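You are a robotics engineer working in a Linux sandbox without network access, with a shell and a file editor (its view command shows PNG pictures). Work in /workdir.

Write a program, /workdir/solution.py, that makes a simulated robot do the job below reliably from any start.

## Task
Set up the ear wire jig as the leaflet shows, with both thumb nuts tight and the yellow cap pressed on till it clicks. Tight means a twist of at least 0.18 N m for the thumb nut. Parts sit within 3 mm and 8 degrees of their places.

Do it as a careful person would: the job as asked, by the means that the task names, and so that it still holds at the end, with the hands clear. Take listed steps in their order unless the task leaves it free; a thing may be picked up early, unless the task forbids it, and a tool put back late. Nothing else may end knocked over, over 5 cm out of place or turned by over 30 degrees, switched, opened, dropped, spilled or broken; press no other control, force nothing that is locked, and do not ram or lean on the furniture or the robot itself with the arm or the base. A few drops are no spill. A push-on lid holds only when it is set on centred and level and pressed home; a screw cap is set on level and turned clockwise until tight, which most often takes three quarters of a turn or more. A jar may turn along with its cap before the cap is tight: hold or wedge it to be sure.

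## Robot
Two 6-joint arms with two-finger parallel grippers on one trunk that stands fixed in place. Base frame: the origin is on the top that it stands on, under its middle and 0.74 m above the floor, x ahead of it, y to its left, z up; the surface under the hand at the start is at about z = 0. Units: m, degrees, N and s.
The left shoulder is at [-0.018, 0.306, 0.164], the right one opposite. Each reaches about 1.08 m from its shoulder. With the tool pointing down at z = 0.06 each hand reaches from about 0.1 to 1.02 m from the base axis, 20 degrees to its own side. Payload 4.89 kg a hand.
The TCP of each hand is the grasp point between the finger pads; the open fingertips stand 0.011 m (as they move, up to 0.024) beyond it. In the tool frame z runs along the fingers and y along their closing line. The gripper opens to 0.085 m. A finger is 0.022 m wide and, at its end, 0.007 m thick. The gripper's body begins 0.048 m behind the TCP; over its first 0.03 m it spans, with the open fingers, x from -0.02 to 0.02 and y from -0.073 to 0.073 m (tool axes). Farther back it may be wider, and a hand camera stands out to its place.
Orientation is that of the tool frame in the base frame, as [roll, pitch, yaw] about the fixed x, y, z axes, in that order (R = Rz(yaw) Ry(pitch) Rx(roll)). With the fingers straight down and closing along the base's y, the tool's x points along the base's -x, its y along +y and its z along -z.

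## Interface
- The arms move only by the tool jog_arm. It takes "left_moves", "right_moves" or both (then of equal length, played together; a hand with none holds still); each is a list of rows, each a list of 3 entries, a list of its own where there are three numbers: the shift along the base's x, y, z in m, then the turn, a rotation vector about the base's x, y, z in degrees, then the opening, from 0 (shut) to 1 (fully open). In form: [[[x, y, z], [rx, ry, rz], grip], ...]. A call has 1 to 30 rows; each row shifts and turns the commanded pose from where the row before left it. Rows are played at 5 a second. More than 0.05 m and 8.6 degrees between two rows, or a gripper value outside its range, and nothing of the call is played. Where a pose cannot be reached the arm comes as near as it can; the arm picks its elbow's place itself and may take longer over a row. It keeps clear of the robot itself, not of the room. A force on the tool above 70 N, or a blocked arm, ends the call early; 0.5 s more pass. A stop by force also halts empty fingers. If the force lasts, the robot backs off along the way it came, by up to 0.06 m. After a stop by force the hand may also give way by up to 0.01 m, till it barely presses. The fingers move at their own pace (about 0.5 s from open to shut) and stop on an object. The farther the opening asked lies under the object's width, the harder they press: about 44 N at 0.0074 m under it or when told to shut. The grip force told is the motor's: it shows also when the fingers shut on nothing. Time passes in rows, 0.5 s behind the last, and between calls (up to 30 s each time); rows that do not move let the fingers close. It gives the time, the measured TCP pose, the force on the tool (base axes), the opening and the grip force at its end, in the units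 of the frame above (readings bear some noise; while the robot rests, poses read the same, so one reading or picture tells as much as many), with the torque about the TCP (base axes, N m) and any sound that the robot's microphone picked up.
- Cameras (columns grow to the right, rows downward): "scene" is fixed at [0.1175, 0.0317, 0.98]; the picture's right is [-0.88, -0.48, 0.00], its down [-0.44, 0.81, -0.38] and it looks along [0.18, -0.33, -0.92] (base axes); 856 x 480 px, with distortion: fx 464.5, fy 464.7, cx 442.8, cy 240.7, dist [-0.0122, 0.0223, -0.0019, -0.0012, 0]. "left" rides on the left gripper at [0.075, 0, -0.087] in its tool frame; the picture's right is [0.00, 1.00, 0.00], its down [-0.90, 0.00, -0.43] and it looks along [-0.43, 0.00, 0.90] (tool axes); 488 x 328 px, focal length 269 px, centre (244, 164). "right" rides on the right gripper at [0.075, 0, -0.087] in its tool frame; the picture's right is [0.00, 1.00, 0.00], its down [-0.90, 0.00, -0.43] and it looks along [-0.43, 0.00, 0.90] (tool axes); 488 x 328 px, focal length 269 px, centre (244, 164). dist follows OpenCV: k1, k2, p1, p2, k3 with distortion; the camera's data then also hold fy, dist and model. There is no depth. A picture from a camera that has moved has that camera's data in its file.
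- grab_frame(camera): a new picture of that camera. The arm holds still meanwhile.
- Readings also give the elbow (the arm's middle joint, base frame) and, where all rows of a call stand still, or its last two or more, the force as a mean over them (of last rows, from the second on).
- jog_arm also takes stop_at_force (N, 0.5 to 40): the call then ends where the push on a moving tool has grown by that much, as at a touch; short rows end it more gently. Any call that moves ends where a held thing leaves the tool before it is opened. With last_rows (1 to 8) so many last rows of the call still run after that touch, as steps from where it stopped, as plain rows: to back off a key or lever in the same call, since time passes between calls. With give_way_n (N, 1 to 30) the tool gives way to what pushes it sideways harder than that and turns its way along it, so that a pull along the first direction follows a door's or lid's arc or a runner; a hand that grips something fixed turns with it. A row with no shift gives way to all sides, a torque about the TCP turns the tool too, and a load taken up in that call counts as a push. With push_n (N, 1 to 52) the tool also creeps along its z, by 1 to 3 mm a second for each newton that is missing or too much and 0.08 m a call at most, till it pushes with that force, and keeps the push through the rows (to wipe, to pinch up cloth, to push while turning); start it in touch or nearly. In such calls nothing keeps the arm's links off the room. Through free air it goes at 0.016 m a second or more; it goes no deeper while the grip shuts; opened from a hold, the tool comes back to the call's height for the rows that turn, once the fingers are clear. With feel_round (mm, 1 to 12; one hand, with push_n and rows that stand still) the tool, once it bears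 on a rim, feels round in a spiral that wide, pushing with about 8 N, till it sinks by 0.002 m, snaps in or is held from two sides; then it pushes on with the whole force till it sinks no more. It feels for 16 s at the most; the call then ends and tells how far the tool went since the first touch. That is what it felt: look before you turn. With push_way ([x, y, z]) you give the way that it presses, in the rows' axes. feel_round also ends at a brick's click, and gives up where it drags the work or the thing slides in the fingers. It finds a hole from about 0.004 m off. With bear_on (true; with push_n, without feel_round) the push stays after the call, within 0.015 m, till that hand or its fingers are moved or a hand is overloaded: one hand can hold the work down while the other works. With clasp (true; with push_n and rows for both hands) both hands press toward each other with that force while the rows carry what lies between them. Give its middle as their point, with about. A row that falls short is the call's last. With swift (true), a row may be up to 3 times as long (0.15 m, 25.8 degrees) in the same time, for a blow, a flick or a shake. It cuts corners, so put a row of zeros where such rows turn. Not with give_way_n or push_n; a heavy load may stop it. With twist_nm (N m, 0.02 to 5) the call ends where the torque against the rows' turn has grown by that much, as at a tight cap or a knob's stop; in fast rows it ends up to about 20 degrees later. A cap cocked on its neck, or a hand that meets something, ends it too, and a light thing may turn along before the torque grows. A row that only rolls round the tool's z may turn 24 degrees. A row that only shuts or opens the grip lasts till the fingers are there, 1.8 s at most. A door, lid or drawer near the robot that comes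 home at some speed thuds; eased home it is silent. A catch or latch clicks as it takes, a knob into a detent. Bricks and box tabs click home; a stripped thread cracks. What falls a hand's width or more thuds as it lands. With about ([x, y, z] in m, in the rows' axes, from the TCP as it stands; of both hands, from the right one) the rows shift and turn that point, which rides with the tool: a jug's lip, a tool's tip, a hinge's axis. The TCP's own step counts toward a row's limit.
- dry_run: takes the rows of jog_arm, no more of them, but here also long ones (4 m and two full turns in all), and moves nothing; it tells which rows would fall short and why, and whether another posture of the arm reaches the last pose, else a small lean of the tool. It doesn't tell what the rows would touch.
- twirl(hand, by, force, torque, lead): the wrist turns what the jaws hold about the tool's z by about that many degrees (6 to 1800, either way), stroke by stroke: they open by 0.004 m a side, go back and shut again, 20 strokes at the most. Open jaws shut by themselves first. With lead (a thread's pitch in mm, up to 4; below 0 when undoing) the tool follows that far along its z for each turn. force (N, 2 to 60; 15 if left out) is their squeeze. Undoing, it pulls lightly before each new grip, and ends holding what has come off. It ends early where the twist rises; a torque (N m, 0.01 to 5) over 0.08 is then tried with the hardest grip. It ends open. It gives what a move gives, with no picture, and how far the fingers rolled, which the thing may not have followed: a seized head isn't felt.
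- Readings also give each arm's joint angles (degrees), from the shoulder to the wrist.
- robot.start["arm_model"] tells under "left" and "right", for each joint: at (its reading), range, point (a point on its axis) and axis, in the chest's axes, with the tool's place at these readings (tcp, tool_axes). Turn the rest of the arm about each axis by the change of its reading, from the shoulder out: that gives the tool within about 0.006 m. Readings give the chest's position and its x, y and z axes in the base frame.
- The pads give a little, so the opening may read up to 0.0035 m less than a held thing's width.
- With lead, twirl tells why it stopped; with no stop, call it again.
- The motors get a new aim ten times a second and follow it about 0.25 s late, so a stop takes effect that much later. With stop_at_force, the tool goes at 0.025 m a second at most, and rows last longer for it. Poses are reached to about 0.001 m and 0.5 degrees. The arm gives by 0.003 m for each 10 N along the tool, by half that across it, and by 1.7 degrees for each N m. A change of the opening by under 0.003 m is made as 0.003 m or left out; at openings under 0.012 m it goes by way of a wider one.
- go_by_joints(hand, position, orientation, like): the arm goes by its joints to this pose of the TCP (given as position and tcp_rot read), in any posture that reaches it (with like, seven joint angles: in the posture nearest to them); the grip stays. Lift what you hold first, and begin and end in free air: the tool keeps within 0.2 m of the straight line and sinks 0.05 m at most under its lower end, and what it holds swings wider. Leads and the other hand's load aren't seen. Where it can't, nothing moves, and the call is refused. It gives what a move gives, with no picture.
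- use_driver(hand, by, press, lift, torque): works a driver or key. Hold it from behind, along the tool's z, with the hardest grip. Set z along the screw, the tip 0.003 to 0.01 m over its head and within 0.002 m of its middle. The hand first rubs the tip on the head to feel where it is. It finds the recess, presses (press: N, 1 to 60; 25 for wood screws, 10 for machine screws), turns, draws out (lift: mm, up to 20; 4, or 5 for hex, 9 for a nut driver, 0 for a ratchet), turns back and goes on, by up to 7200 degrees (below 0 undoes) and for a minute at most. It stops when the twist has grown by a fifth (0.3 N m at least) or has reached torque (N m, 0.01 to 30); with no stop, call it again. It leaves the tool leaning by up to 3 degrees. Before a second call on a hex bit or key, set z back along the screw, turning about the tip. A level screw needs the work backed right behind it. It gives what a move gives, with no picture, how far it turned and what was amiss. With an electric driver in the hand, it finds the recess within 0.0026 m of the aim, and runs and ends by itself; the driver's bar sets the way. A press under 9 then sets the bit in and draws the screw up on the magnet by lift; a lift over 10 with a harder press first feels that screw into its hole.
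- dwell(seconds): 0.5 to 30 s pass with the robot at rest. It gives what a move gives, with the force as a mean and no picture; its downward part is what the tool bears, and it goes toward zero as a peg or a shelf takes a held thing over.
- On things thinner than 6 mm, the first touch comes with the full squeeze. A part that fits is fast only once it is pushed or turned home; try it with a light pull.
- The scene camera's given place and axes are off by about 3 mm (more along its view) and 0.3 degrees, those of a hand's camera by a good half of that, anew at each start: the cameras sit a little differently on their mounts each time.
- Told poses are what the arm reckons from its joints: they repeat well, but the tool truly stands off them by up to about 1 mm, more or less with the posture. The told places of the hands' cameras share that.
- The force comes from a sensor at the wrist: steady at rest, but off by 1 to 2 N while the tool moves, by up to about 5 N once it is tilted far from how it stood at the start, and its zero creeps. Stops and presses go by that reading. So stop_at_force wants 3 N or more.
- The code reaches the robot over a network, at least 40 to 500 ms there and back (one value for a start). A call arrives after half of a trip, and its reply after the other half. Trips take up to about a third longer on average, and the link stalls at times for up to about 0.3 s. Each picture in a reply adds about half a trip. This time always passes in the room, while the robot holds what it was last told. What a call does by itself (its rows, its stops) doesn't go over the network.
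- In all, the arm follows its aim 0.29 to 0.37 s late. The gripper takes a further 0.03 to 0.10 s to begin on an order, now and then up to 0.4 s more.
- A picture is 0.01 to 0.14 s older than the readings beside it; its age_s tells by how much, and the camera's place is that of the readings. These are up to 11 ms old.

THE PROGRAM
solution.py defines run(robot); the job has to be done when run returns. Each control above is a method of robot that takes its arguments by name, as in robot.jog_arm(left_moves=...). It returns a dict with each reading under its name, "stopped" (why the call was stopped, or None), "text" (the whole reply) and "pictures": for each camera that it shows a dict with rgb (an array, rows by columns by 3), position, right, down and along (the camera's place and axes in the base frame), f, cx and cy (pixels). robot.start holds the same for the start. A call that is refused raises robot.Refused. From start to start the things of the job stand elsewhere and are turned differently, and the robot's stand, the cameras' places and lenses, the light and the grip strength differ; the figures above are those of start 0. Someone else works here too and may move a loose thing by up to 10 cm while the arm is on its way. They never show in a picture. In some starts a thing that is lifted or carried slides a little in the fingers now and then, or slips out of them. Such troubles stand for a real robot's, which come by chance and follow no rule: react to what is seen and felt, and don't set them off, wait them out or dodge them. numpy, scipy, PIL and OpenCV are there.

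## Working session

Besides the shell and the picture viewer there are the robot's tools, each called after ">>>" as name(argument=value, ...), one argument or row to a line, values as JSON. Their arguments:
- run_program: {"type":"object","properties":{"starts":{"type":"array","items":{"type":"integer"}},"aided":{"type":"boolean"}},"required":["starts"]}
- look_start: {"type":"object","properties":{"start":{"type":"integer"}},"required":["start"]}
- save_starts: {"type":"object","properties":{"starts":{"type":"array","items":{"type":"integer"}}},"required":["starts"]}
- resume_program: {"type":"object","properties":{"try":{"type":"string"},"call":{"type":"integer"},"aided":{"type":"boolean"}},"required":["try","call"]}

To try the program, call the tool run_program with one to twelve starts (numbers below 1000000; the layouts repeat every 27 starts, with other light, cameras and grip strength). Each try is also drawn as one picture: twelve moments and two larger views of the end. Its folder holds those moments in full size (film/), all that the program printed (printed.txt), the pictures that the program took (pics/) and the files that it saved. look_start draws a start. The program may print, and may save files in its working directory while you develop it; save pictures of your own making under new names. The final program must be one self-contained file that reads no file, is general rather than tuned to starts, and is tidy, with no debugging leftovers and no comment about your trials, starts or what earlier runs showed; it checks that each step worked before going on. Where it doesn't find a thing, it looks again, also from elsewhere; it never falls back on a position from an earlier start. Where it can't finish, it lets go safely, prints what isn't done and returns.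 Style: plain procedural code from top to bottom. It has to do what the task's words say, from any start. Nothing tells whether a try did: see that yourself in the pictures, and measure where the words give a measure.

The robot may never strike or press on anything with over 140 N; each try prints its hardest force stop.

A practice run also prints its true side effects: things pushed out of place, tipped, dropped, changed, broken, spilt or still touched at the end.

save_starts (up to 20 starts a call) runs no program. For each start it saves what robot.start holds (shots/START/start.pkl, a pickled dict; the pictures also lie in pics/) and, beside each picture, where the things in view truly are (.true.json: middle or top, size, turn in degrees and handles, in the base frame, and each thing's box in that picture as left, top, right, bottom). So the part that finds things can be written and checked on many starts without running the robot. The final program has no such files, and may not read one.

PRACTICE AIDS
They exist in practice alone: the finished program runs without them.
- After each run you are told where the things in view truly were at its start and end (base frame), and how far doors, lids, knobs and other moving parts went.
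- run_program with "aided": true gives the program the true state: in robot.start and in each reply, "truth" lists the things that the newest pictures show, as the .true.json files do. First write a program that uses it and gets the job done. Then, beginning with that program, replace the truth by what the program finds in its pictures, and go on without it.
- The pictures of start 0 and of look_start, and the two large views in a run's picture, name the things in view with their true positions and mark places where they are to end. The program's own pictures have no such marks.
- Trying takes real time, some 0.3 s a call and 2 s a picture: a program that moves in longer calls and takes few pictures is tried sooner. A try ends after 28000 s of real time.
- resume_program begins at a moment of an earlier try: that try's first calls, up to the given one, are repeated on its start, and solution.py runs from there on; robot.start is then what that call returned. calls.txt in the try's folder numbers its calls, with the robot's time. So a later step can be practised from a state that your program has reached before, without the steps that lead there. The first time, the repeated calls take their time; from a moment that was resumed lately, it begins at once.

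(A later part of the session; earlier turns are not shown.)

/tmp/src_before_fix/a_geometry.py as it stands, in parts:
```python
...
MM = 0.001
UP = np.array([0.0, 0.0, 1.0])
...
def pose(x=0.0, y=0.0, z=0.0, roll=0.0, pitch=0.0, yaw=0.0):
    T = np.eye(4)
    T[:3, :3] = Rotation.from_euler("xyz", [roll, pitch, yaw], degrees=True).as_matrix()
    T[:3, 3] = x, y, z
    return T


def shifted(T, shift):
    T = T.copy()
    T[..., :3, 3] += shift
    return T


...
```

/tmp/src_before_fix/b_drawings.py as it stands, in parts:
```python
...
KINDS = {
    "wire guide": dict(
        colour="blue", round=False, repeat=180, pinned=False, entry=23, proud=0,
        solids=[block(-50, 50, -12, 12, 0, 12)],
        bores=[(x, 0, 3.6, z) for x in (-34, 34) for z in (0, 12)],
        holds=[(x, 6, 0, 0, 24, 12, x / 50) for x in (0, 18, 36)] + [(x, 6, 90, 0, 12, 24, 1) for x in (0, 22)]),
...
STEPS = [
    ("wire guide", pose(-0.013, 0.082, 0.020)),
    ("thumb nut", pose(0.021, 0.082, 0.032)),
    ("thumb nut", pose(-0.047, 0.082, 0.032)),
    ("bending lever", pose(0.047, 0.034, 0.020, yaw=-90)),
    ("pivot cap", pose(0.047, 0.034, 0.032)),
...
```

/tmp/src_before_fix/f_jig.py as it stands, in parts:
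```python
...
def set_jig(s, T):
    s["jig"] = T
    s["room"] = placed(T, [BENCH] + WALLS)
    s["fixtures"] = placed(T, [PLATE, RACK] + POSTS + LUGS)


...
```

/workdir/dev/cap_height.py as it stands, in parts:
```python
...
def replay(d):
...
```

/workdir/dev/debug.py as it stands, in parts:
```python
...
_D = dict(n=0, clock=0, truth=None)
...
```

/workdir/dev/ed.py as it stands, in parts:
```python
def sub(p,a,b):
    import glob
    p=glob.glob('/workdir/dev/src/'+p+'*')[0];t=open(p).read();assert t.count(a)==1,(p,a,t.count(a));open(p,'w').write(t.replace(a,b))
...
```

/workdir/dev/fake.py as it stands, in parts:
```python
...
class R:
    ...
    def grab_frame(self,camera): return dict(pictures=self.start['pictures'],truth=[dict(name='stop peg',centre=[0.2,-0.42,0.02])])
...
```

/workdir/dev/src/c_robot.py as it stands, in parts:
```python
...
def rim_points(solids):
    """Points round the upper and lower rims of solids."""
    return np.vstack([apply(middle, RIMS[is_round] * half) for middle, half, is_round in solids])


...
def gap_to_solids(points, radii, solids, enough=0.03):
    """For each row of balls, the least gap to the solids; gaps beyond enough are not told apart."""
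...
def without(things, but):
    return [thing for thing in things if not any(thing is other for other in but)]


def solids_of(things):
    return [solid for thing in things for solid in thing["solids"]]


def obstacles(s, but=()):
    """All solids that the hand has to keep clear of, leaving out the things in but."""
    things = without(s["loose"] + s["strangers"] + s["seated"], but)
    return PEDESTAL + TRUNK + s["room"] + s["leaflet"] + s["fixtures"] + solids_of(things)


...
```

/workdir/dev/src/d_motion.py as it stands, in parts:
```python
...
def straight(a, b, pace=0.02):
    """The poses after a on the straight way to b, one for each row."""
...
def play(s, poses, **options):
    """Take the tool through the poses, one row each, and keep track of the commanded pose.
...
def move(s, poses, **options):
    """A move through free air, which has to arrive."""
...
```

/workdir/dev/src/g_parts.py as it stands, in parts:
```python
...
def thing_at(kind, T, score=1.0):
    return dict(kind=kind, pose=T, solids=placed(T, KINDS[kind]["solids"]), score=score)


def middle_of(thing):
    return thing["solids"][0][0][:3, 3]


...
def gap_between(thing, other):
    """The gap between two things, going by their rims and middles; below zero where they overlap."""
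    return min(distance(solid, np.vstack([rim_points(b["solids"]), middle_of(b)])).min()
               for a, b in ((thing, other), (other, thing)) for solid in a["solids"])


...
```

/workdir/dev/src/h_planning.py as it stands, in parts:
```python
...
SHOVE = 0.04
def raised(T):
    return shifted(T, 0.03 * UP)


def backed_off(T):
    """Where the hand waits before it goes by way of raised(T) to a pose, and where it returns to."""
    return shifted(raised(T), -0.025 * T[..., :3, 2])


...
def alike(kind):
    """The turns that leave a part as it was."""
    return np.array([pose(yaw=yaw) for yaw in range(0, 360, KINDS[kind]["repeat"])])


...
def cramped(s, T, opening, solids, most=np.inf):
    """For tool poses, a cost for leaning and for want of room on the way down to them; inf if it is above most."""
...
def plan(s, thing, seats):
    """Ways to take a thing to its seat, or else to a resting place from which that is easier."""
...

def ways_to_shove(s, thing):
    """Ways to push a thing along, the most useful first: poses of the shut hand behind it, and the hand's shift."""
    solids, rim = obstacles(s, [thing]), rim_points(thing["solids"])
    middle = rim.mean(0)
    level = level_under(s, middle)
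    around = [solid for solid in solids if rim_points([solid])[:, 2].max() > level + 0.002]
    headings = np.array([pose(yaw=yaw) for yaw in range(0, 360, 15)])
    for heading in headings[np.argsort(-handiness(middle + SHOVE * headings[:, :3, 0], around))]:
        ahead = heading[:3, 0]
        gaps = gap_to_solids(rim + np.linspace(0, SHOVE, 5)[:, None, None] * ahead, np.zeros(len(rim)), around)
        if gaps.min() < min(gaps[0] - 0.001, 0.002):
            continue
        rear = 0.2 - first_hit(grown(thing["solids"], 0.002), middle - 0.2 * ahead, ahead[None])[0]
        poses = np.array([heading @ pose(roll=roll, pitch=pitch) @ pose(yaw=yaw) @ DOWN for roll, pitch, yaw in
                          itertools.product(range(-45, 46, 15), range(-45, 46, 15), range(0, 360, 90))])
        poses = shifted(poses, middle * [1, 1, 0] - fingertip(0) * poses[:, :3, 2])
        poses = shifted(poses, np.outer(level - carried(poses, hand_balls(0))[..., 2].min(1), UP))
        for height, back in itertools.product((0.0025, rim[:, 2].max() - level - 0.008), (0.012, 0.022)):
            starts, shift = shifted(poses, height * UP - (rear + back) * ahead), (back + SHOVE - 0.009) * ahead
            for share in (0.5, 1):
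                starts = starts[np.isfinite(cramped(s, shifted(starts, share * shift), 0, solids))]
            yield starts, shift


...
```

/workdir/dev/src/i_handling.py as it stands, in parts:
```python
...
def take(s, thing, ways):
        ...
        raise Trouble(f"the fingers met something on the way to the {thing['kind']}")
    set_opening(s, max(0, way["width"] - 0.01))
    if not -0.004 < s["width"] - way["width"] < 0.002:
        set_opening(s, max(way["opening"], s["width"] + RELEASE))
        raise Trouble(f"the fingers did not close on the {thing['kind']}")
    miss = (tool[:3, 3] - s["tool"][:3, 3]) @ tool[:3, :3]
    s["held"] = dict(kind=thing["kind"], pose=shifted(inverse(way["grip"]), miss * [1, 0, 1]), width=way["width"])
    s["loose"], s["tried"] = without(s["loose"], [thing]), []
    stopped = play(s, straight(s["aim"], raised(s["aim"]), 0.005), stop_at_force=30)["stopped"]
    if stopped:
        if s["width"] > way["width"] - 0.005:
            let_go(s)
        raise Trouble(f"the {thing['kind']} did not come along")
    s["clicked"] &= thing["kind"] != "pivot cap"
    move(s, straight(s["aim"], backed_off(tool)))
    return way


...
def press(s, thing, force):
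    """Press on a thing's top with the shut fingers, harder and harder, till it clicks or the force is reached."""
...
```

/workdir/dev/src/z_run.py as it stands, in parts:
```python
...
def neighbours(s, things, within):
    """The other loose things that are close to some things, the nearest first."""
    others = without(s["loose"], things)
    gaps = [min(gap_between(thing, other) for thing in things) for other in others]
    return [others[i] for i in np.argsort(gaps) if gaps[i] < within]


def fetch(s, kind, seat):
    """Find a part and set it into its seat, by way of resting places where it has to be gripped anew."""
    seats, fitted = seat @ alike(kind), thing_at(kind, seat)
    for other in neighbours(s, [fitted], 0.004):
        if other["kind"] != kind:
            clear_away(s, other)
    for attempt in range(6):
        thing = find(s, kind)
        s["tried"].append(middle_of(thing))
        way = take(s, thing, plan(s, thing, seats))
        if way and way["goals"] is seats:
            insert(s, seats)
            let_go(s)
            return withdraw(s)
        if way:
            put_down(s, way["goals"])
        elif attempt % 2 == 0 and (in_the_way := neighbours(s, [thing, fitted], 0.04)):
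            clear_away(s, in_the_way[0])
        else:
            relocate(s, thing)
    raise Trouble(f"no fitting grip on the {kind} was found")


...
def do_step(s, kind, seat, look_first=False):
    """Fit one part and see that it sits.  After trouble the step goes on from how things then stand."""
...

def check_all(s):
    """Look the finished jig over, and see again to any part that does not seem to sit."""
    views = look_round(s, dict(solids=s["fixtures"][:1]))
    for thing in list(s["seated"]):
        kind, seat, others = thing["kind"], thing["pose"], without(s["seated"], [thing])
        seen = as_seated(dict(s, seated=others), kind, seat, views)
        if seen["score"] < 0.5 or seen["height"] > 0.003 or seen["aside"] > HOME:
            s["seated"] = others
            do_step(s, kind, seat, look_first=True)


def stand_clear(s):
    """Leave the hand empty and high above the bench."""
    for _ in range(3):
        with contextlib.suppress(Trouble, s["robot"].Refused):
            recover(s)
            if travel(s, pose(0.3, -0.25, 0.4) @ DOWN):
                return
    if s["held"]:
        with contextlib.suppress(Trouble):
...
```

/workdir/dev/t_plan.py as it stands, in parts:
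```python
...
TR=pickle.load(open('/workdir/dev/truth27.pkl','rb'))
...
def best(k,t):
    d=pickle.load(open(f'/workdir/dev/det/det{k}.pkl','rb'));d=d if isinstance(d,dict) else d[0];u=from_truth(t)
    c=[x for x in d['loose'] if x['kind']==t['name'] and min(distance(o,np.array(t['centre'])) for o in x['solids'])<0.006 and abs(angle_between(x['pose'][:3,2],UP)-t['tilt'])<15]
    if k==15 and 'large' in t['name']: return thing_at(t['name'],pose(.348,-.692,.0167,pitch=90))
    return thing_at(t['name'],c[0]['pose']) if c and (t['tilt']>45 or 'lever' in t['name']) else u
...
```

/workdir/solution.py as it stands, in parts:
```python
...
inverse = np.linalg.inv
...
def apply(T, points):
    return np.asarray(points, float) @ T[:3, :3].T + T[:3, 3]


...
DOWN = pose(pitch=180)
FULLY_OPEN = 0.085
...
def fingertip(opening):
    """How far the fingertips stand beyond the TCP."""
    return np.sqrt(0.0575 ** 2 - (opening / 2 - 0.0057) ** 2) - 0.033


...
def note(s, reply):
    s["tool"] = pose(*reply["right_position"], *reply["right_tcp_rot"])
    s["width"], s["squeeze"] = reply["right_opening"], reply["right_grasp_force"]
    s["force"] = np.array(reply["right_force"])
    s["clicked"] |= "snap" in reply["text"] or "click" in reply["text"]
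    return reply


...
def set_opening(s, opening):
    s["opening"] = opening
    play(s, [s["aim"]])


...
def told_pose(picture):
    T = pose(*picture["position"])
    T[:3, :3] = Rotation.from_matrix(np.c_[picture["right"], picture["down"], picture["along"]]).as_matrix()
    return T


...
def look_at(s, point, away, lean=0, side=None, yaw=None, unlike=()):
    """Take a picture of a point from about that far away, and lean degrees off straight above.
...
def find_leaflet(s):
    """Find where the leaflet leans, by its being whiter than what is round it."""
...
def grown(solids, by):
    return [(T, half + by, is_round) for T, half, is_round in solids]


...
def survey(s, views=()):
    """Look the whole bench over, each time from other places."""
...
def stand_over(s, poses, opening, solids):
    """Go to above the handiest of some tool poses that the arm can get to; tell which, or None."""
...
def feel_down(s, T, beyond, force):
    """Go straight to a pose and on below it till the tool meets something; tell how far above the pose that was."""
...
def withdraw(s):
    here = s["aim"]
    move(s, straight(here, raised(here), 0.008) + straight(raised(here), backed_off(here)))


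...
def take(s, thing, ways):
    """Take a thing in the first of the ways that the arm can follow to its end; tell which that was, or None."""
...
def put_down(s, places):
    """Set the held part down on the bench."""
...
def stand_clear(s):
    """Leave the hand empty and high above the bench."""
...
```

View /tmp/a.png

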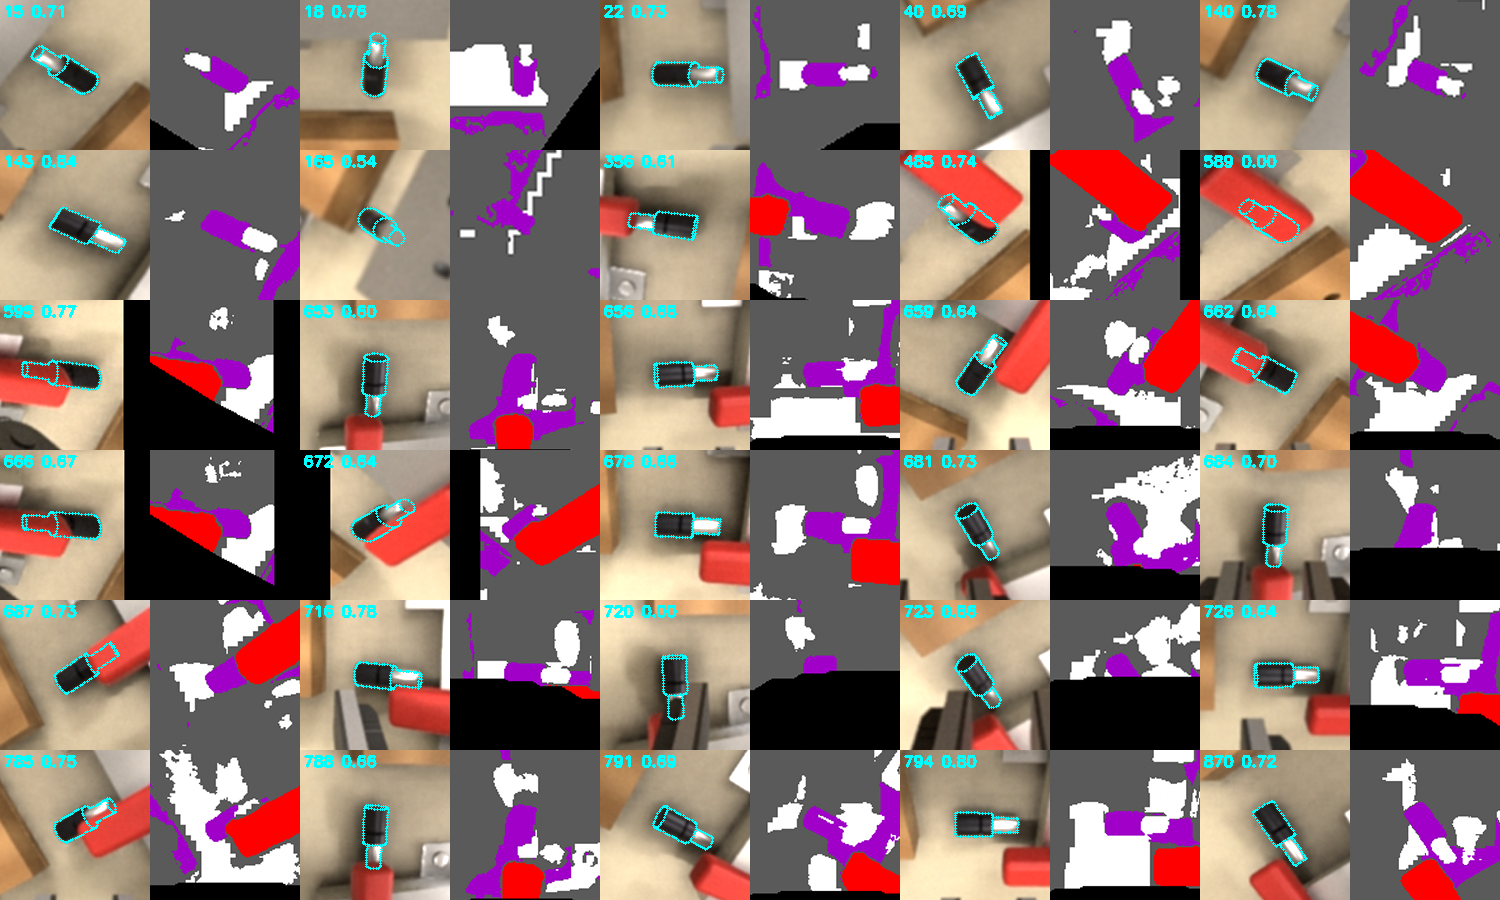

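```bash
cd /workdir && cat dev/ed.py dev/build.py; ls dev/src; cat > /tmp/e.py <<'E'
exec(open('dev/ed.py').read())
sub('h_', '''def ways_to_shove(s, thing):
''', '''def passes(thing, first, last, solids):
    """Whether a thing can go from one shift of its place to another without running into the solids."""
    points = np.vstack([rim_points(thing["solids"]), middle_of(thing)])
    gaps = gap_to_solids(points + np.linspace(first, last, 9)[:, None], np.zeros(len(points)), solids)
    return gaps.min() >= min(gaps[0] - 0.001, 0.002)


def higher_than(level, solids):
    return [solid for solid in solids if rim_points([solid])[:, 2].max() > level + 0.002]


def way_out(s, thing, tool, width):
    """The least sideways shift that brings a gripped thing out from under the fitted parts, if there is one."""
    solids = obstacles(s, [thing])
    around = higher_than(rim_points(thing["solids"])[:, 2].min(), solids)
    for far, yaw in itertools.product(np.arange(0, 0.05, 0.005), range(0, 360, 15)):
        shift = far * pose(yaw=yaw)[:3, 0]
        if passes(thing, shift, shift + 0.035 * UP, solids_of(s["seated"])) and passes(thing, 0, shift, around):
            passing = np.array([shifted(tool, share * shift) for share in (0.5, 1)])
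            if not far or np.isfinite(cramped(s, passing, width, solids)).all():
                return shift
    return np.zeros(3)


def ways_to_shove(s, thing):
''')
sub('h_', '''    around = [solid for solid in solids if rim_points([solid])[:, 2].max() > level + 0.002]
    headings''', '''    around = higher_than(level, solids)
    headings''')
sub('h_', '''        gaps = gap_to_solids(rim + np.linspace(0, SHOVE, 5)[:, None, None] * ahead, np.zeros(len(rim)), around)
        if gaps.min() < min(gaps[0] - 0.001, 0.002):
            continue
''', '''        if not passes(thing, 0, SHOVE * ahead, around):
            continue
''')
sub('i_', '''    stopped = play(s, straight(s["aim"], raised(s["aim"]), 0.005), stop_at_force=30)["stopped"]
''', '''    aside = way_out(s, seen, tool, way["width"])
    out, up = shifted(s["aim"], aside + MM * UP), raised(shifted(s["aim"], aside))
    stopped = play(s, straight(s["aim"], out, 0.005) + straight(out, up, 0.005), stop_at_force=30)["stopped"]
''')
sub('i_', '''    move(s, straight(s["aim"], backed_off(tool)))
    return way''', '''    move(s, straight(s["aim"], backed_off(shifted(tool, aside))))
    return way''')
sub('z_', '''    for other in neighbours(s, [fitted], 0.004):
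''', '''    beneath = thing_at(kind, shifted(seat, -0.015 * UP))
    for other in neighbours(s, [fitted, beneath], 0.004):
''')
sub('z_', '''            do_step(s, kind, seat, look_first=True)

''', '''            do_step(s, kind, seat, look_first=True)


def press_cap_again(s):
    """A knock on the lever can prise the cap out of its catch, by too little to be seen: so press it once more."""
    s["clicked"] = False
    press(s, next(thing for thing in s["seated"] if thing["kind"] == "pivot cap"), 45)
    if s["clicked"]:
        print("The pivot cap had come up, and has clicked home again.")

''')
sub('z_', '''        check_all(s)
        print''', '''        check_all(s)
        press_cap_again(s)
        print''')
E
python /tmp/e.py; cat dev/stress.py; cat dev/t_plan.py
```

```text
def sub(p,a,b):
    import glob
    p=glob.glob('/workdir/dev/src/'+p+'*')[0];t=open(p).read();assert t.count(a)==1,(p,a,t.count(a));open(p,'w').write(t.replace(a,b))
def between(p,a,b,new):
    import glob
    p=glob.glob('/workdir/dev/src/'+p+'*')[0];t=open(p).read();i=t.index(a);j=t.index(b,i+1) if b else len(t);open(p,'w').write(t[:i]+new+t[j:])
import glob,sys
# build.py final | dev | <extra run file>
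mode=sys.argv[1]
src=''.join(open(f).read() for f in sorted(glob.glob('/workdir/dev/src/[a-z]*.py')))
if mode not in('final','dev'): src+='\n'+open(mode).read()
if mode!='final': src+='\nTRACE='+repr(open('/workdir/dev/trace.txt').read().split())+'\n'+open('/workdir/dev/debug.py').read()
compile(src,'solution.py','exec')
open('/workdir/solution.py','w').write(src.rstrip()+'\n')
print(len(src.splitlines()),'lines')
a_geometry.py
b_drawings.py
c_robot.py
d_motion.py
e_camera.py
f_jig.py
g_parts.py
h_planning.py
i_handling.py
z_run.py
# full job with drops put in on purpose
_insert, _find = insert, find
_rng = []
_seen = Counter()
def _r(s):
    if not _rng: _rng.append(np.random.default_rng(int(abs(s['jig'][0,3])*1e7)))
    return _rng[0]
def insert(s, seats):
    key = tuple(seats[0][:3,3].round(3)); _seen[key] += 1
    if _seen[key] == 1 and _r(s).random() < 0.55:
        poses = seats @ inverse(s['held']['pose'])
        cost = cramped(s, poses, s['held']['width'] + RELEASE, obstacles(s)) + length((joints_for(poses) - joints_for(s["aim"])) * JOINT_WEIGHTS) / 2
        way = clear_way(s, *way_down(poses[cost.argmin()]))
        if way:
            k = int(_r(s).random() * len(way))
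            if k: move(s, way[:k])
            log('INJECT drop', s['held']['kind'], xyz(s['tool']))
            set_opening(s, s['held']['width'] + 0.008); set_opening(s, 0)
            raise Trouble('injected drop')
    return _insert(s, seats)
_n_shoved = []
def find(s, kind):
    thing = _find(s, kind)
    if thing['pose'][2,2] < 0.9 and len(_n_shoved) < 1 and _r(s).random() < 0.5:
        _n_shoved.append(1); log('INJECT shove', kind, xyz(thing['pose']))
        with contextlib.suppress(NoWay): shove(s, thing)
        thing = _find(s, kind)
    return thing
exec(open('/workdir/dev/lib.py').read())
TR=pickle.load(open('/workdir/dev/truth27.pkl','rb'))
def from_truth(t):
    kind=t['name'];P=part_balls(kind,np.eye(4))[:,:3];c=(P.min(0)+P.max(0))/2
    T=pose(pitch=90 if t['tilt']>45 else 0,yaw=t['yaw']+(90 if kind=='wire guide' else 0))
    T=shifted(T,np.array(t['centre'])-apply(T,c))
    if t['centre'][2]<0.02: T=shifted(T,-part_balls(kind,T)[:,2].min()*UP)
    return thing_at(kind,T)
def best(k,t):
    d=pickle.load(open(f'/workdir/dev/det/det{k}.pkl','rb'));d=d if isinstance(d,dict) else d[0];u=from_truth(t)
    c=[x for x in d['loose'] if x['kind']==t['name'] and min(distance(o,np.array(t['centre'])) for o in x['solids'])<0.006 and abs(angle_between(x['pose'][:3,2],UP)-t['tilt'])<15]
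    if k==15 and 'large' in t['name']: return thing_at(t['name'],pose(.348,-.692,.0167,pitch=90))
    return thing_at(t['name'],c[0]['pose']) if c and (t['tilt']>45 or 'lever' in t['name']) else u
if __name__=='__main__':
  for k in (map(int,sys.argv[1:]) if sys.argv[1:] else range(27)):
    s,T=TR[k];s['barred']=[];set_jig(s,s['jig']);s['loose']=[best(k,t) for t in T if t['name'] in KINDS];out=[];t0=time.time()
    for kind,seat in STEPS:
        seat=s['jig']@seat;c=[t for t in s['loose'] if t['kind']==kind]
        if kind in('wire guide','small former'): s['loose']=without(s['loose'],c[:-1]);c=c[-1:]
        th=c[0];seats=seat@alike(kind)
        for n in range(3):
            so=obstacles(s,[th]);W=plan(s,th,seats);s['loose']=without(s['loose'],[th])
            if not W: out.append(f'NONE {kind}');break
            w=W[0];op=w['width']+RELEASE
            G=inverse(th['pose'])@w['take'];puts=w['goals']@G;cp=cramped(s,puts,op,so);P=puts[cp.argmin()]
            a=np.ravel(clearance(s,w['take'][None],w['opening'],so))*1000;b=np.ravel(clearance(s,P[None],op,so))*1000
            r=route(s,backed_off(w['take']),backed_off(P),w['width'],dict(kind=kind,pose=inverse(G)))
            l1,l2=angle_between(w['take'][:3,2],-UP),angle_between(P[:3,2],-UP)
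            if r is None or min(a[1],b[1])<2 or w['cost']>7 or w['goals'] is not seats: out.append(f"{kind.split()[0 if 'former' in kind else -1][:3]}{'' if w['goals'] is seats else '>rest'} c{w['cost']:.1f} {l1:.0f}/{l2:.0f} h{a[0]:.1f},{b[0]:.1f} a{a[1]:.0f},{b[1]:.0f}"+(' NOROUTE' if r is None else ''))
            if w['goals'] is seats: break
            th=thing_at(kind,P@inverse(G));s['loose'].append(th)
        if 'nut' in kind:
            P=np.array([pose(*apply(seat,[0,0,.005]))@pose(yaw=b)@pose(pitch=l)@pose(yaw=y-b)@pose(z=.0235)@DOWN for l in range(0,9) for b in range(0,360,30) for y in range(0,360,30)])
            h,a=clearance(s,P,0.034,obstacles(s));a=np.where(h>.0012,a,-1).reshape(9,-1).max(1)
            if a[0]<0.004: out.append(f'twirl {(a*1000).round()}')
        s['seated'].append(thing_at(kind,seat))
    print(k,f'{time.time()-t0:.0f}s',' | '.join(out),flush=True)
```

```bash
cd /workdir && cat > /tmp/t.py <<'E'
__name__='x'
exec(open('dev/t_plan.py').read())
for k in range(27):
    s,T=TR[k];s['barred']=[];set_jig(s,s['jig']);s['loose']=[best(k,t) for t in T if t['name'] in KINDS];out=[]
    for kind,seat in STEPS:
        seat=s['jig']@seat;c=[t for t in s['loose'] if t['kind']==kind]
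        if kind in('wire guide','small former'): s['loose']=without(s['loose'],c[:-1]);c=c[-1:]
        th=c[0]
        a=[o['kind'] for o in neighbours(s,[thing_at(kind,seat)],.004) if o['kind']!=kind] if 'neighbours' in globals() else None
        g=lambda T:[(o['kind'],round(gap_between(thing_at(kind,T),o)*1e3)) for o in s['loose'] if o['kind']!=kind and gap_between(thing_at(kind,T),o)<.012]
        if g(seat) or g(shifted(seat,-.015*UP)): out.append(f'{kind}: at {g(seat)} beneath {g(shifted(seat,-.015*UP))}')
        if not passes(th,0,.035*UP,solids_of(s['seated'])):
            W=plan(s,th,seat@alike(kind)); t0=time.time()
            out.append(f"COVERED {kind} {[way_out(s,th,w['take'],w['width'])*1e3 for w in W[:3]]} {time.time()-t0:.2f}s")
        else:
            assert not way_out(s,th,np.eye(4),.02).any()
        s['loose']=without(s['loose'],[th]); s['seated'].append(thing_at(kind,seat))
    if out: print(k,out)
E
python /tmp/t.py
```

```text
3 ["bending lever: at [('large former', -7)] beneath [('large former', -7)]", 'COVERED large former [array([-1.2941, -4.8296,  0.    ]), array([-1.2941, -4.8296,  0.    ]), array([-4.8296,  1.2941,  0.    ])] 0.11s']
4 ["bending lever: at [('stop peg', 9)] beneath [('stop peg', -2)]", 'COVERED stop peg [array([-4.3301,  2.5   ,  0.    ]), array([-4.3301,  2.5   ,  0.    ]), array([-4.3301,  2.5   ,  0.    ])] 0.08s']
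12 ["bending lever: at [('stop peg', 7)] beneath [('stop peg', 7)]"]
16 ["bending lever: at [('small former', 6)] beneath [('small former', 6)]"]
23 ["bending lever: at [('large former', 7)] beneath [('large former', 7)]"]
```

```bash
cd /workdir && cat > /tmp/e.py <<'E'
exec(open('dev/ed.py').read())
sub('h_', '''    solids = obstacles(s, [thing])
    around = higher_than(rim''', '''    solids, fitted = obstacles(s, [thing]), grown(solids_of(s["seated"]), 0.003)
    around = higher_than(rim''')
sub('h_', '''shift + 0.035 * UP, solids_of(s["seated"]))''', '''shift + 0.035 * UP, fitted)''')
E
python /tmp/e.py; python /tmp/t.py
cat > dev/cap_test.py <<'E'
# resume 037_start220 at 1162: last peg under the handle
def cap_truth(s, tag):
    look_at(s, apply(s['jig'], [0.03, -0.03, 0.03]), 0.28, 15)
    print(tag, [(t['name'], t['centre'], t['foot_top_z']) for t in _D['truth'] if t['name'] in ('pivot cap', 'stop peg')])
def run(robot):
    s = dict(robot=robot, room=[], leaflet=[], fixtures=[], loose=[], strangers=[], hunches=[], seated=[],
             barred=[], tried=[], held=None, clicked=False, opening=FULLY_OPEN, mount=np.eye(4),
             turns=itertools.count())
    note(s, robot.dwell(seconds=0.5))
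    s["aim"], s["camera"] = s["tool"], inverse(s["tool"]) @ told_pose(robot.grab_frame(camera='right')["pictures"]["right"])
    s['opening'] = s['width']
    s['mount'] = np.array(MOUNT); set_jig(s, np.array(JIG))
    s['seated'] = [thing_at(kind, s['jig'] @ T) for kind, T in STEPS[:10]]
    move(s, straight(s['aim'], shifted(s['aim'], .06 * UP)))
    survey(s, [find_leaflet(s)])
    cap_truth(s, 'before')
    T = pose(roll=90); peg = thing_at('stop peg', shifted(T, np.array([.3683, -.719, .0065]) - apply(T, [0, 0, .017])))
    s['loose'] = [peg]
    way = take(s, peg, plan(s, peg, s['jig'] @ STEPS[10][1] @ alike('stop peg')))
    put_down(s, way['goals'])
    cap_truth(s, 'after way_out')
    do_step(s, 'stop peg', s['jig'] @ STEPS[10][1])
    check_all(s); press_cap_again(s)
    cap_truth(s, 'after press on clicked cap')
    # prise the cap on purpose by lifting the handle
    seat = s['jig'] @ STEPS[3][1]
    poses = np.array([seat @ pose(0.135, 0, 0.004, pitch=tilt, yaw=yaw) @ pose(z=fingertip(0.03)) @ DOWN for tilt in range(-30, 31, 15) for yaw in (0, 180)])
    s['opening'] = .034
    tool = stand_over(s, poses, s['opening'], obstacles(s)); feel_down(s, tool, 0, 5)
    set_opening(s, 0.01)
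    play(s, straight(s['aim'], shifted(tool, .024 * UP), .003), stop_at_force=10)
    play(s, straight(s['aim'], tool, .003), stop_at_force=10)
    set_opening(s, .03); withdraw(s)
    cap_truth(s, 'after prising')
    check_all(s); press_cap_again(s)
    cap_truth(s, 'after press')
    stand_clear(s)
E
python - <<'E' >> dev/cap_test.py
__name__='x'
exec(open('dev/cap_height.py').read())
s,v=replay('runs/037_start220'); print('MOUNT=',s['mount'].tolist()); print('JIG=',s['jig'].tolist())
E
echo way_out >> dev/trace.txt; cat dev/trace.txt; grep -n "^STEPS" -A6 dev/src/b_drawings.py; python dev/build.py dev/cap_test.py
```

```text
3 ["bending lever: at [('large former', -7)] beneath [('large former', -7)]", 'COVERED large former [array([-1.2941, -4.8296,  0.    ]), array([-1.2941, -4.8296,  0.    ]), array([-4.8296,  1.2941,  0.    ])] 0.11s']
4 ["bending lever: at [('stop peg', 9)] beneath [('stop peg', -2)]", 'COVERED stop peg [array([-9.6593,  2.5882,  0.    ]), array([-9.6593,  2.5882,  0.    ]), array([-9.6593,  2.5882,  0.    ])] 0.11s']
12 ["bending lever: at [('stop peg', 7)] beneath [('stop peg', 7)]"]
16 ["bending lever: at [('small former', 6)] beneath [('small former', 6)]"]
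23 ["bending lever: at [('large former', 7)] beneath [('large former', 7)]"]
find take put_down insert tighten press as_seated recover survey feel_down do_step check_all shove clear_away straighten pull_tight
way_out
67:STEPS = [
68-    ("wire guide", pose(-0.013, 0.082, 0.020)),
69-    ("thumb nut", pose(0.021, 0.082, 0.032)),
70-    ("thumb nut", pose(-0.047, 0.082, 0.032)),
71-    ("bending lever", pose(0.047, 0.034, 0.020, yaw=-90)),
72-    ("pivot cap", pose(0.047, 0.034, 0.032)),
73-    ("nylon roller", pose(0.047, -0.011, 0.032)),
1981 lines
```

>>> resume_program(
  try="037_start220",
  call=1162,
  aided=true,
)

```text
start 220: the program crashed; ended at 3371 s after 158 calls; force stops 0; side effects: none; picture: runs/040_start220/film.png
truly, at the start (base frame, m): large former middle [0.097, -0.696, 0.017], turned -119.0 degrees; small former middle [0.463, -0.468, 0.017], turned -93.0 degrees; stop peg middle [0.368, -0.719, 0.006], turned 0.0 degrees; stop peg middle [0.121, -0.879, 0.017], turned -100.0 degrees; stop peg middle [0.43, -0.583, 0.006], turned 89.0 degrees; wire guide middle [0.327, -0.359, 0.006], turned -138.0 degrees; bending lever middle [0.163, -0.594, 0.013], turned -88.0 degrees; nylon roller middle [0.48, -0.558, 0.007], turned 76.0 degrees; thumb nut middle [0.219, -0.281, 0.008], turned -149.0 degrees; pivot cap middle [0.196, -0.213, 0.008], turned -140.0 degrees; ladybird collar middle [0.427, -0.07, 0.006], turned -90.0 degrees; left wing case middle [0.312, -0.067, 0.006], turned -90.0 degrees; ladybird spot middle [0.491, -0.04, 0.007], turned 90.0 degrees; ladybird spot middle [0.491, -0.092, 0.007], turned 90.0 degrees; right wing case middle [0.312, -0.163, 0.006], turned -90.0 degrees; leaf plaque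 middle [0.373, 0.13, 0.018], turned -90.0 degrees
truly, at the end (base frame, m): large former middle [0.304, -0.614, 0.023], turned -65.0 degrees; small former middle [0.338, -0.58, 0.023], turned -121.0 degrees; stop peg middle [0.304, -0.648, 0.023], turned 36.0 degrees; stop peg middle [0.304, -0.546, 0.023], turned 125.0 degrees; stop peg middle [0.339, -0.648, 0.023], turned 43.0 degrees; wire guide middle [0.317, -0.497, 0.026], turned -90.0 degrees; bending lever middle [0.378, -0.622, 0.033], turned -90.0 degrees; nylon roller middle [0.378, -0.591, 0.039], turned 63.0 degrees; thumb nut middle [0.351, -0.498, 0.039], turned 11.0 degrees; thumb nut middle [0.283, -0.498, 0.039], turned -89.0 degrees; pivot cap middle [0.377, -0.546, 0.04], turned -95.0 degrees; leaflet middle [0.621, -0.65, 0.133], turned -90.0 degrees; ladybird leg middle [0.444, 0.408, 0.005], turned 0.0 degrees; ladybird leg middle [0.334, 0.408, 0.005], turned 0.0 degrees; ladybird leg middle [0.444, 0.361, 0.005], turned 0.0 degrees; ladybird leg middle [0.334, 0.361, 0.005], turned 0.0 degrees
before [('stop peg', [0.368, -0.719, 0.006], [-0.001, 0.014]), ('stop peg', [0.304, -0.546, 0.023], [0.007, 0.04]), ('stop peg', [0.339, -0.648, 0.023], [0.007, 0.04]), ('pivot cap', [0.377, -0.546, 0.04], [0.032, 0.047])]
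after way_out [('stop peg', [0.462, -0.31, 0.017], [0.0, 0.034]), ('stop peg', [0.304, -0.546, 0.023], [0.007, 0.04]), ('stop peg', [0.339, -0.648, 0.023], [0.007, 0.04]), ('pivot cap', [0.377, -0.546, 0.04], [0.032, 0.047])]
Trying the stop peg again: the stop peg did not come along.
Traceback (most recent call last):
  File "solution.py", line 1976, in run
    try: _run(_Robot(robot))
         ~~~~^^^^^^^^^^^^^^^
  File "solution.py", line 1903, in run
    check_all(s); press_cap_again(s)
                  ~~~~~~~~~~~~~~~^^^
  File "solution.py", line 1844, in press_cap_again
    press(s, next(thing for thing in s["seated"] if thing["kind"] == "pivot cap"), 45)
    ~~~~~^^^^^^^^^^^^^^^^^^^^^^^^^^^^^^^^^^^^^^^^^^^^^^^^^^^^^^^^^^^^^^^^^^^^^^^^^^^^^
  File "solution.py", line 1944, in g
    try: r = f(*a, **k)
             ~^^^^^^^^^
  File "solution.py", line 1650, in press
    come_down_on(s, top - 0.002 * UP, 0, 0)
    ~~~~~~~~~~~~^^^^^^^^^^^^^^^^^^^^^^^^^^^
  File "solution.py", line 1596, in come_down_on
    raise NoWay("the hand cannot stand upright there")
<run_path>.NoWay: the hand cannot stand upright there
```

```bash
cd /workdir && grep -n -B4 -A2 "way_out" runs/040_start220/log.txt | cut -c1-330; cat > /tmp/e.py <<'E'
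exec(open('dev/ed.py').read())
sub('z_', '''    s["clicked"] = False
    press(s, next(thing for thing in s["seated"] if thing["kind"] == "pivot cap"), 45)
''', '''    cap = next(thing for thing in s["seated"] if thing["kind"] == "pivot cap")
    s["seated"], s["clicked"] = without(s["seated"], [cap]), False
    press(s, cap, 45)
    s["seated"].append(cap)
''')
E
python /tmp/e.py; python dev/build.py dev/cap_test.py
```

```text
15-[38 3174s cpu12]    jog_arm 2  [0.3681, -0.734, 0.0588] [180.0, 20.0, -90.2] F [-0.7, 1.2, -0.3] M [-0.13, -0.09, -0.08] w 0.0235 0.2  ["right joints allow a turn about the tool's z of: [330.0, -10.0]", 'head pan, tilt: [-43.0, 61.6]']
16-[39 3177s cpu12]    jog_arm 9 {'stop_at_force': 5} [0.368, -0.734, 0.0279] [-179.9, 19.9, -90.2] F [-0.9, 0.8, -0.2] M [-0.07, -0.12, -0.09] w 0.0235 0.1  ["right joints allow a turn about the tool's z of: [330.0, -10.0]", 'head pan, tilt: [-43.0, 61.6]']
17-[39 3177s cpu12] feel_down [[367.8, -733.8, 28.8, 180.0, 20.0, -90.5], 0, 5]  -> -0.0009
18-[40 3178s cpu12]    jog_arm 1  [0.368, -0.7339, 0.0279] [-179.9, 19.9, -90.7] F [-0.5, 1.1, 0.0] M [-0.09, -0.09, -0.07] w 0.0129 36.8  ["right joints allow a turn about the tool's z of: [330.0, -10.0]", 'head pan, tilt: [-43.0, 61.6]']
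19:[40 3178s cpu12] way_out [{'kind': 'stop peg', 'pose': [368.1, -702.1, 6.5, 90.0, 0.0, -0.5], 'score': 0.7298}, [367.8, -733.8, 28.8, 180.0, 20.0, -90.5], 0.013]  -> [-0.0039, -0.0145, 0.0]
20-[41 3181s cpu12]    jog_arm 10 {'stop_at_force': 30} [0.3639, -0.7489, 0.0586] [-179.9, 19.9, -90.7] F [-1.2, 1.4, -1.1] M [-0.15, -0.16, -0.11] w 0.0129 36.7  ["right joints allow a turn about the tool's z of: [330.0, -10.0]", 'head pan, tilt: [-43.0, 61.6]']
21-[42 3182s cpu12]    jog_arm 2  [0.3634, -0.7568, 0.0821] [-179.9, 19.9, -90.7] F [-0.8, 1.2, -0.8] M [-0.11, -0.12, -0.12] w 0.0129 37.0  ["right joints allow a turn about the tool's z of: [330.0, -10.0]", 'head pan, tilt: [-43.0, 61.6]']
--
37-[64 3223s cpu19]    jog_arm 2  [0.462, -0.3098, 0.0721] [-180.0, 0.2, 150.0] F [0.1, 1.4, 0.5] M [-0.18, 0.02, 0.0] w 0.0227 0.0  ["right joints allow a turn about the tool's z of: [140.0, -200.0]", 'head pan, tilt: [-43.0, 61.6]']
38-[65 3226s cpu19]    jog_arm 9 {'stop_at_force': 5} [0.4618, -0.3093, 0.0417] [-180.0, 0.2, 150.0] F [0.1, 1.4, 0.4] M [-0.18, 0.04, -0.01] w 0.0227 0.0  ["right joints allow a turn about the tool's z of: [140.0, -200.0]", 'head pan, tilt: [-43.0, 61.6]']
39-[65 3226s cpu19] feel_down [[461.9, -309.1, 42.0, -180.0, 0.0, 150.0], 0, 5]  -> -0.0003
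40-[66 3227s cpu19]    jog_arm 1  [0.4618, -0.3093, 0.0417] [-180.0, 0.3, 150.0] F [0.5, 1.6, 0.6] M [-0.23, 0.06, 0.01] w 0.0129 34.9  ["right joints allow a turn about the tool's z of: [140.0, -200.0]", 'head pan, tilt: [-43.0, 61.6]']
41:[66 3227s cpu19] way_out [{'kind': 'stop peg', 'pose': [461.9, -309.1, -0.0, 0.0, -0.0, -90.0], 'score': 0.8887}, [461.9, -309.1, 42.0, -180.0, 0.0, 150.0], 0.013]  -> [0.0, 0.0, 0.0]
42-[67 3229s cpu19]    jog_arm 7 {'stop_at_force': 30} [0.462, -0.3095, 0.0677] [179.9, 0.3, 150.0] F [-0.1, 1.5, 0.2] M [-0.22, 0.01, -0.04] w 0.0031 0.0 stopped in row 7 (right hand): the held thing left the tool; the commanded pose is now the measured one ["right joints allow a turn about the tool's z of: [140.0, -200.0]", 'h
43-[67 3229s cpu19] !! take Trouble('the stop peg did not come along')
--
73-[131 3330s cpu38]    jog_arm 2  [0.4617, -0.3097, 0.072] [-180.0, 0.1, -30.2] F [0.1, 1.5, 0.3] M [-0.21, 0.04, -0.01] w 0.0232 0.0  ["right joints allow a turn about the tool's z of: [320.0, -20.0]", 'head pan, tilt: [-43.0, 61.6]']
74-[132 3333s cpu38]    jog_arm 9 {'stop_at_force': 5} [0.4617, -0.3096, 0.0416] [-180.0, 0.1, -30.2] F [-0.1, 0.8, 0.4] M [-0.08, -0.01, -0.01] w 0.0232 0.1  ["right joints allow a turn about the tool's z of: [320.0, -20.0]", 'head pan, tilt: [-43.0, 61.6]']
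75-[132 3333s cpu38] feel_down [[462.0, -309.3, 42.0, 180.0, 0.0, -30.0], 0, 5]  -> -0.0004
76-[133 3334s cpu38]    jog_arm 1  [0.4617, -0.3096, 0.0417] [-180.0, 0.1, -30.2] F [-0.1, 1.0, 0.9] M [-0.13, 0.01, 0.01] w 0.0129 37.9  ["right joints allow a turn about the tool's z of: [320.0, -20.0]", 'head pan, tilt: [-43.0, 61.6]']
77:[133 3334s cpu38] way_out [{'kind': 'stop peg', 'pose': [462.0, -309.3, -0.0, -0.0, 0.0, 0.0], 'score': 0.8892}, [462.0, -309.3, 42.0, 180.0, 0.0, -30.0], 0.013]  -> [0.0, 0.0, 0.0]
78-[134 3336s cpu38]    jog_arm 7 {'stop_at_force': 30} [0.4615, -0.3096, 0.0716] [-180.0, 0.1, -30.2] F [-0.1, 1.4, -0.1] M [-0.2, 0.01, -0.04] w 0.0129 38.2  ["right joints allow a turn about the tool's z of: [320.0, -20.0]", 'head pan, tilt: [-43.0, 61.6]']
79-[135 3338s cpu38]    jog_arm 2  [0.4611, -0.3093, 0.0969] [-180.0, 0.1, -30.2] F [0.2, 1.2, -0.4] M [-0.15, 0.06, -0.02] w 0.0129 38.0  ["right joints allow a turn about the tool's z of: [320.0, -20.0]", 'head pan, tilt: [-43.0, 61.6]']
1983 lines
```

>>> resume_program(
  try="037_start220",
  call=1162,
  aided=true,
)

```text
start 220: the program ran to its end; ended at 3343 s after 142 calls; force stops 0; side effects: none; picture: runs/041_start220/film.png
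truly, at the start (base frame, m): large former middle [0.097, -0.696, 0.017], turned -119.0 degrees; small former middle [0.463, -0.468, 0.017], turned -93.0 degrees; stop peg middle [0.368, -0.719, 0.006], turned 0.0 degrees; stop peg middle [0.121, -0.879, 0.017], turned -100.0 degrees; stop peg middle [0.43, -0.583, 0.006], turned 89.0 degrees; wire guide middle [0.327, -0.359, 0.006], turned -138.0 degrees; bending lever middle [0.163, -0.594, 0.013], turned -88.0 degrees; nylon roller middle [0.48, -0.558, 0.007], turned 76.0 degrees; thumb nut middle [0.219, -0.281, 0.008], turned -149.0 degrees; pivot cap middle [0.196, -0.213, 0.008], turned -140.0 degrees; ladybird collar middle [0.427, -0.07, 0.006], turned -90.0 degrees; left wing case middle [0.312, -0.067, 0.006], turned -90.0 degrees; ladybird spot middle [0.491, -0.04, 0.007], turned 90.0 degrees; ladybird spot middle [0.491, -0.092, 0.007], turned 90.0 degrees; right wing case middle [0.312, -0.163, 0.006], turned -90.0 degrees; leaf plaque middle [0.373, 0.13, 0.018], turned -90.0 degrees
truly, at the end (base frame, m): large former middle [0.304, -0.614, 0.023], turned -65.0 degrees; small former middle [0.338, -0.58, 0.023], turned -121.0 degrees; stop peg middle [0.304, -0.648, 0.023], turned 41.0 degrees; stop peg middle [0.304, -0.546, 0.023], turned 125.0 degrees; stop peg middle [0.339, -0.648, 0.023], turned 43.0 degrees; wire guide middle [0.317, -0.497, 0.026], turned -90.0 degrees; bending lever middle [0.377, -0.622, 0.033], turned -90.0 degrees; nylon roller middle [0.377, -0.59, 0.039], turned 62.0 degrees; thumb nut middle [0.351, -0.498, 0.039], turned 11.0 degrees; thumb nut middle [0.283, -0.498, 0.039], turned -89.0 degrees; pivot cap middle [0.377, -0.546, 0.04], turned -95.0 degrees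; right wing case middle [0.312, -0.163, 0.006], turned -90.0 degrees; ladybird head middle [0.427, -0.175, 0.006], turned -90.0 degrees; ladybird leg middle [0.444, 0.408, 0.005], turned 0.0 degrees; ladybird leg middle [0.334, 0.408, 0.005], turned 0.0 degrees; left wing case middle [0.312, -0.067, 0.006], turned -90.0 degrees
before [('stop peg', [0.368, -0.719, 0.006], [-0.001, 0.014]), ('stop peg', [0.304, -0.546, 0.023], [0.007, 0.04]), ('stop peg', [0.339, -0.648, 0.023], [0.007, 0.04]), ('pivot cap', [0.377, -0.546, 0.04], [0.032, 0.047])]
after way_out [('stop peg', [0.461, -0.31, 0.017], [0.0, 0.034]), ('stop peg', [0.304, -0.546, 0.023], [0.007, 0.04]), ('stop peg', [0.339, -0.648, 0.023], [0.007, 0.04]), ('pivot cap', [0.377, -0.546, 0.04], [0.032, 0.047])]
after press on clicked cap [('stop peg', [0.304, -0.648, 0.023], [0.007, 0.04]), ('stop peg', [0.304, -0.546, 0.023], [0.007, 0.04]), ('stop peg', [0.339, -0.648, 0.023], [0.007, 0.04]), ('pivot cap', [0.377, -0.546, 0.04], [0.032, 0.047])]
after prising [('stop peg', [0.304, -0.648, 0.023], [0.007, 0.04]), ('stop peg', [0.304, -0.546, 0.023], [0.007, 0.04]), ('stop peg', [0.339, -0.648, 0.023], [0.007, 0.04]), ('pivot cap', [0.377, -0.546, 0.041], [0.034, 0.049])]
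The pivot cap had come up, and has clicked home again.
after press [('stop peg', [0.304, -0.648, 0.023], [0.007, 0.04]), ('stop peg', [0.304, -0.546, 0.023], [0.007, 0.04]), ('stop peg', [0.339, -0.648, 0.023], [0.007, 0.04]), ('pivot cap', [0.377, -0.546, 0.04], [0.032, 0.047])]
```

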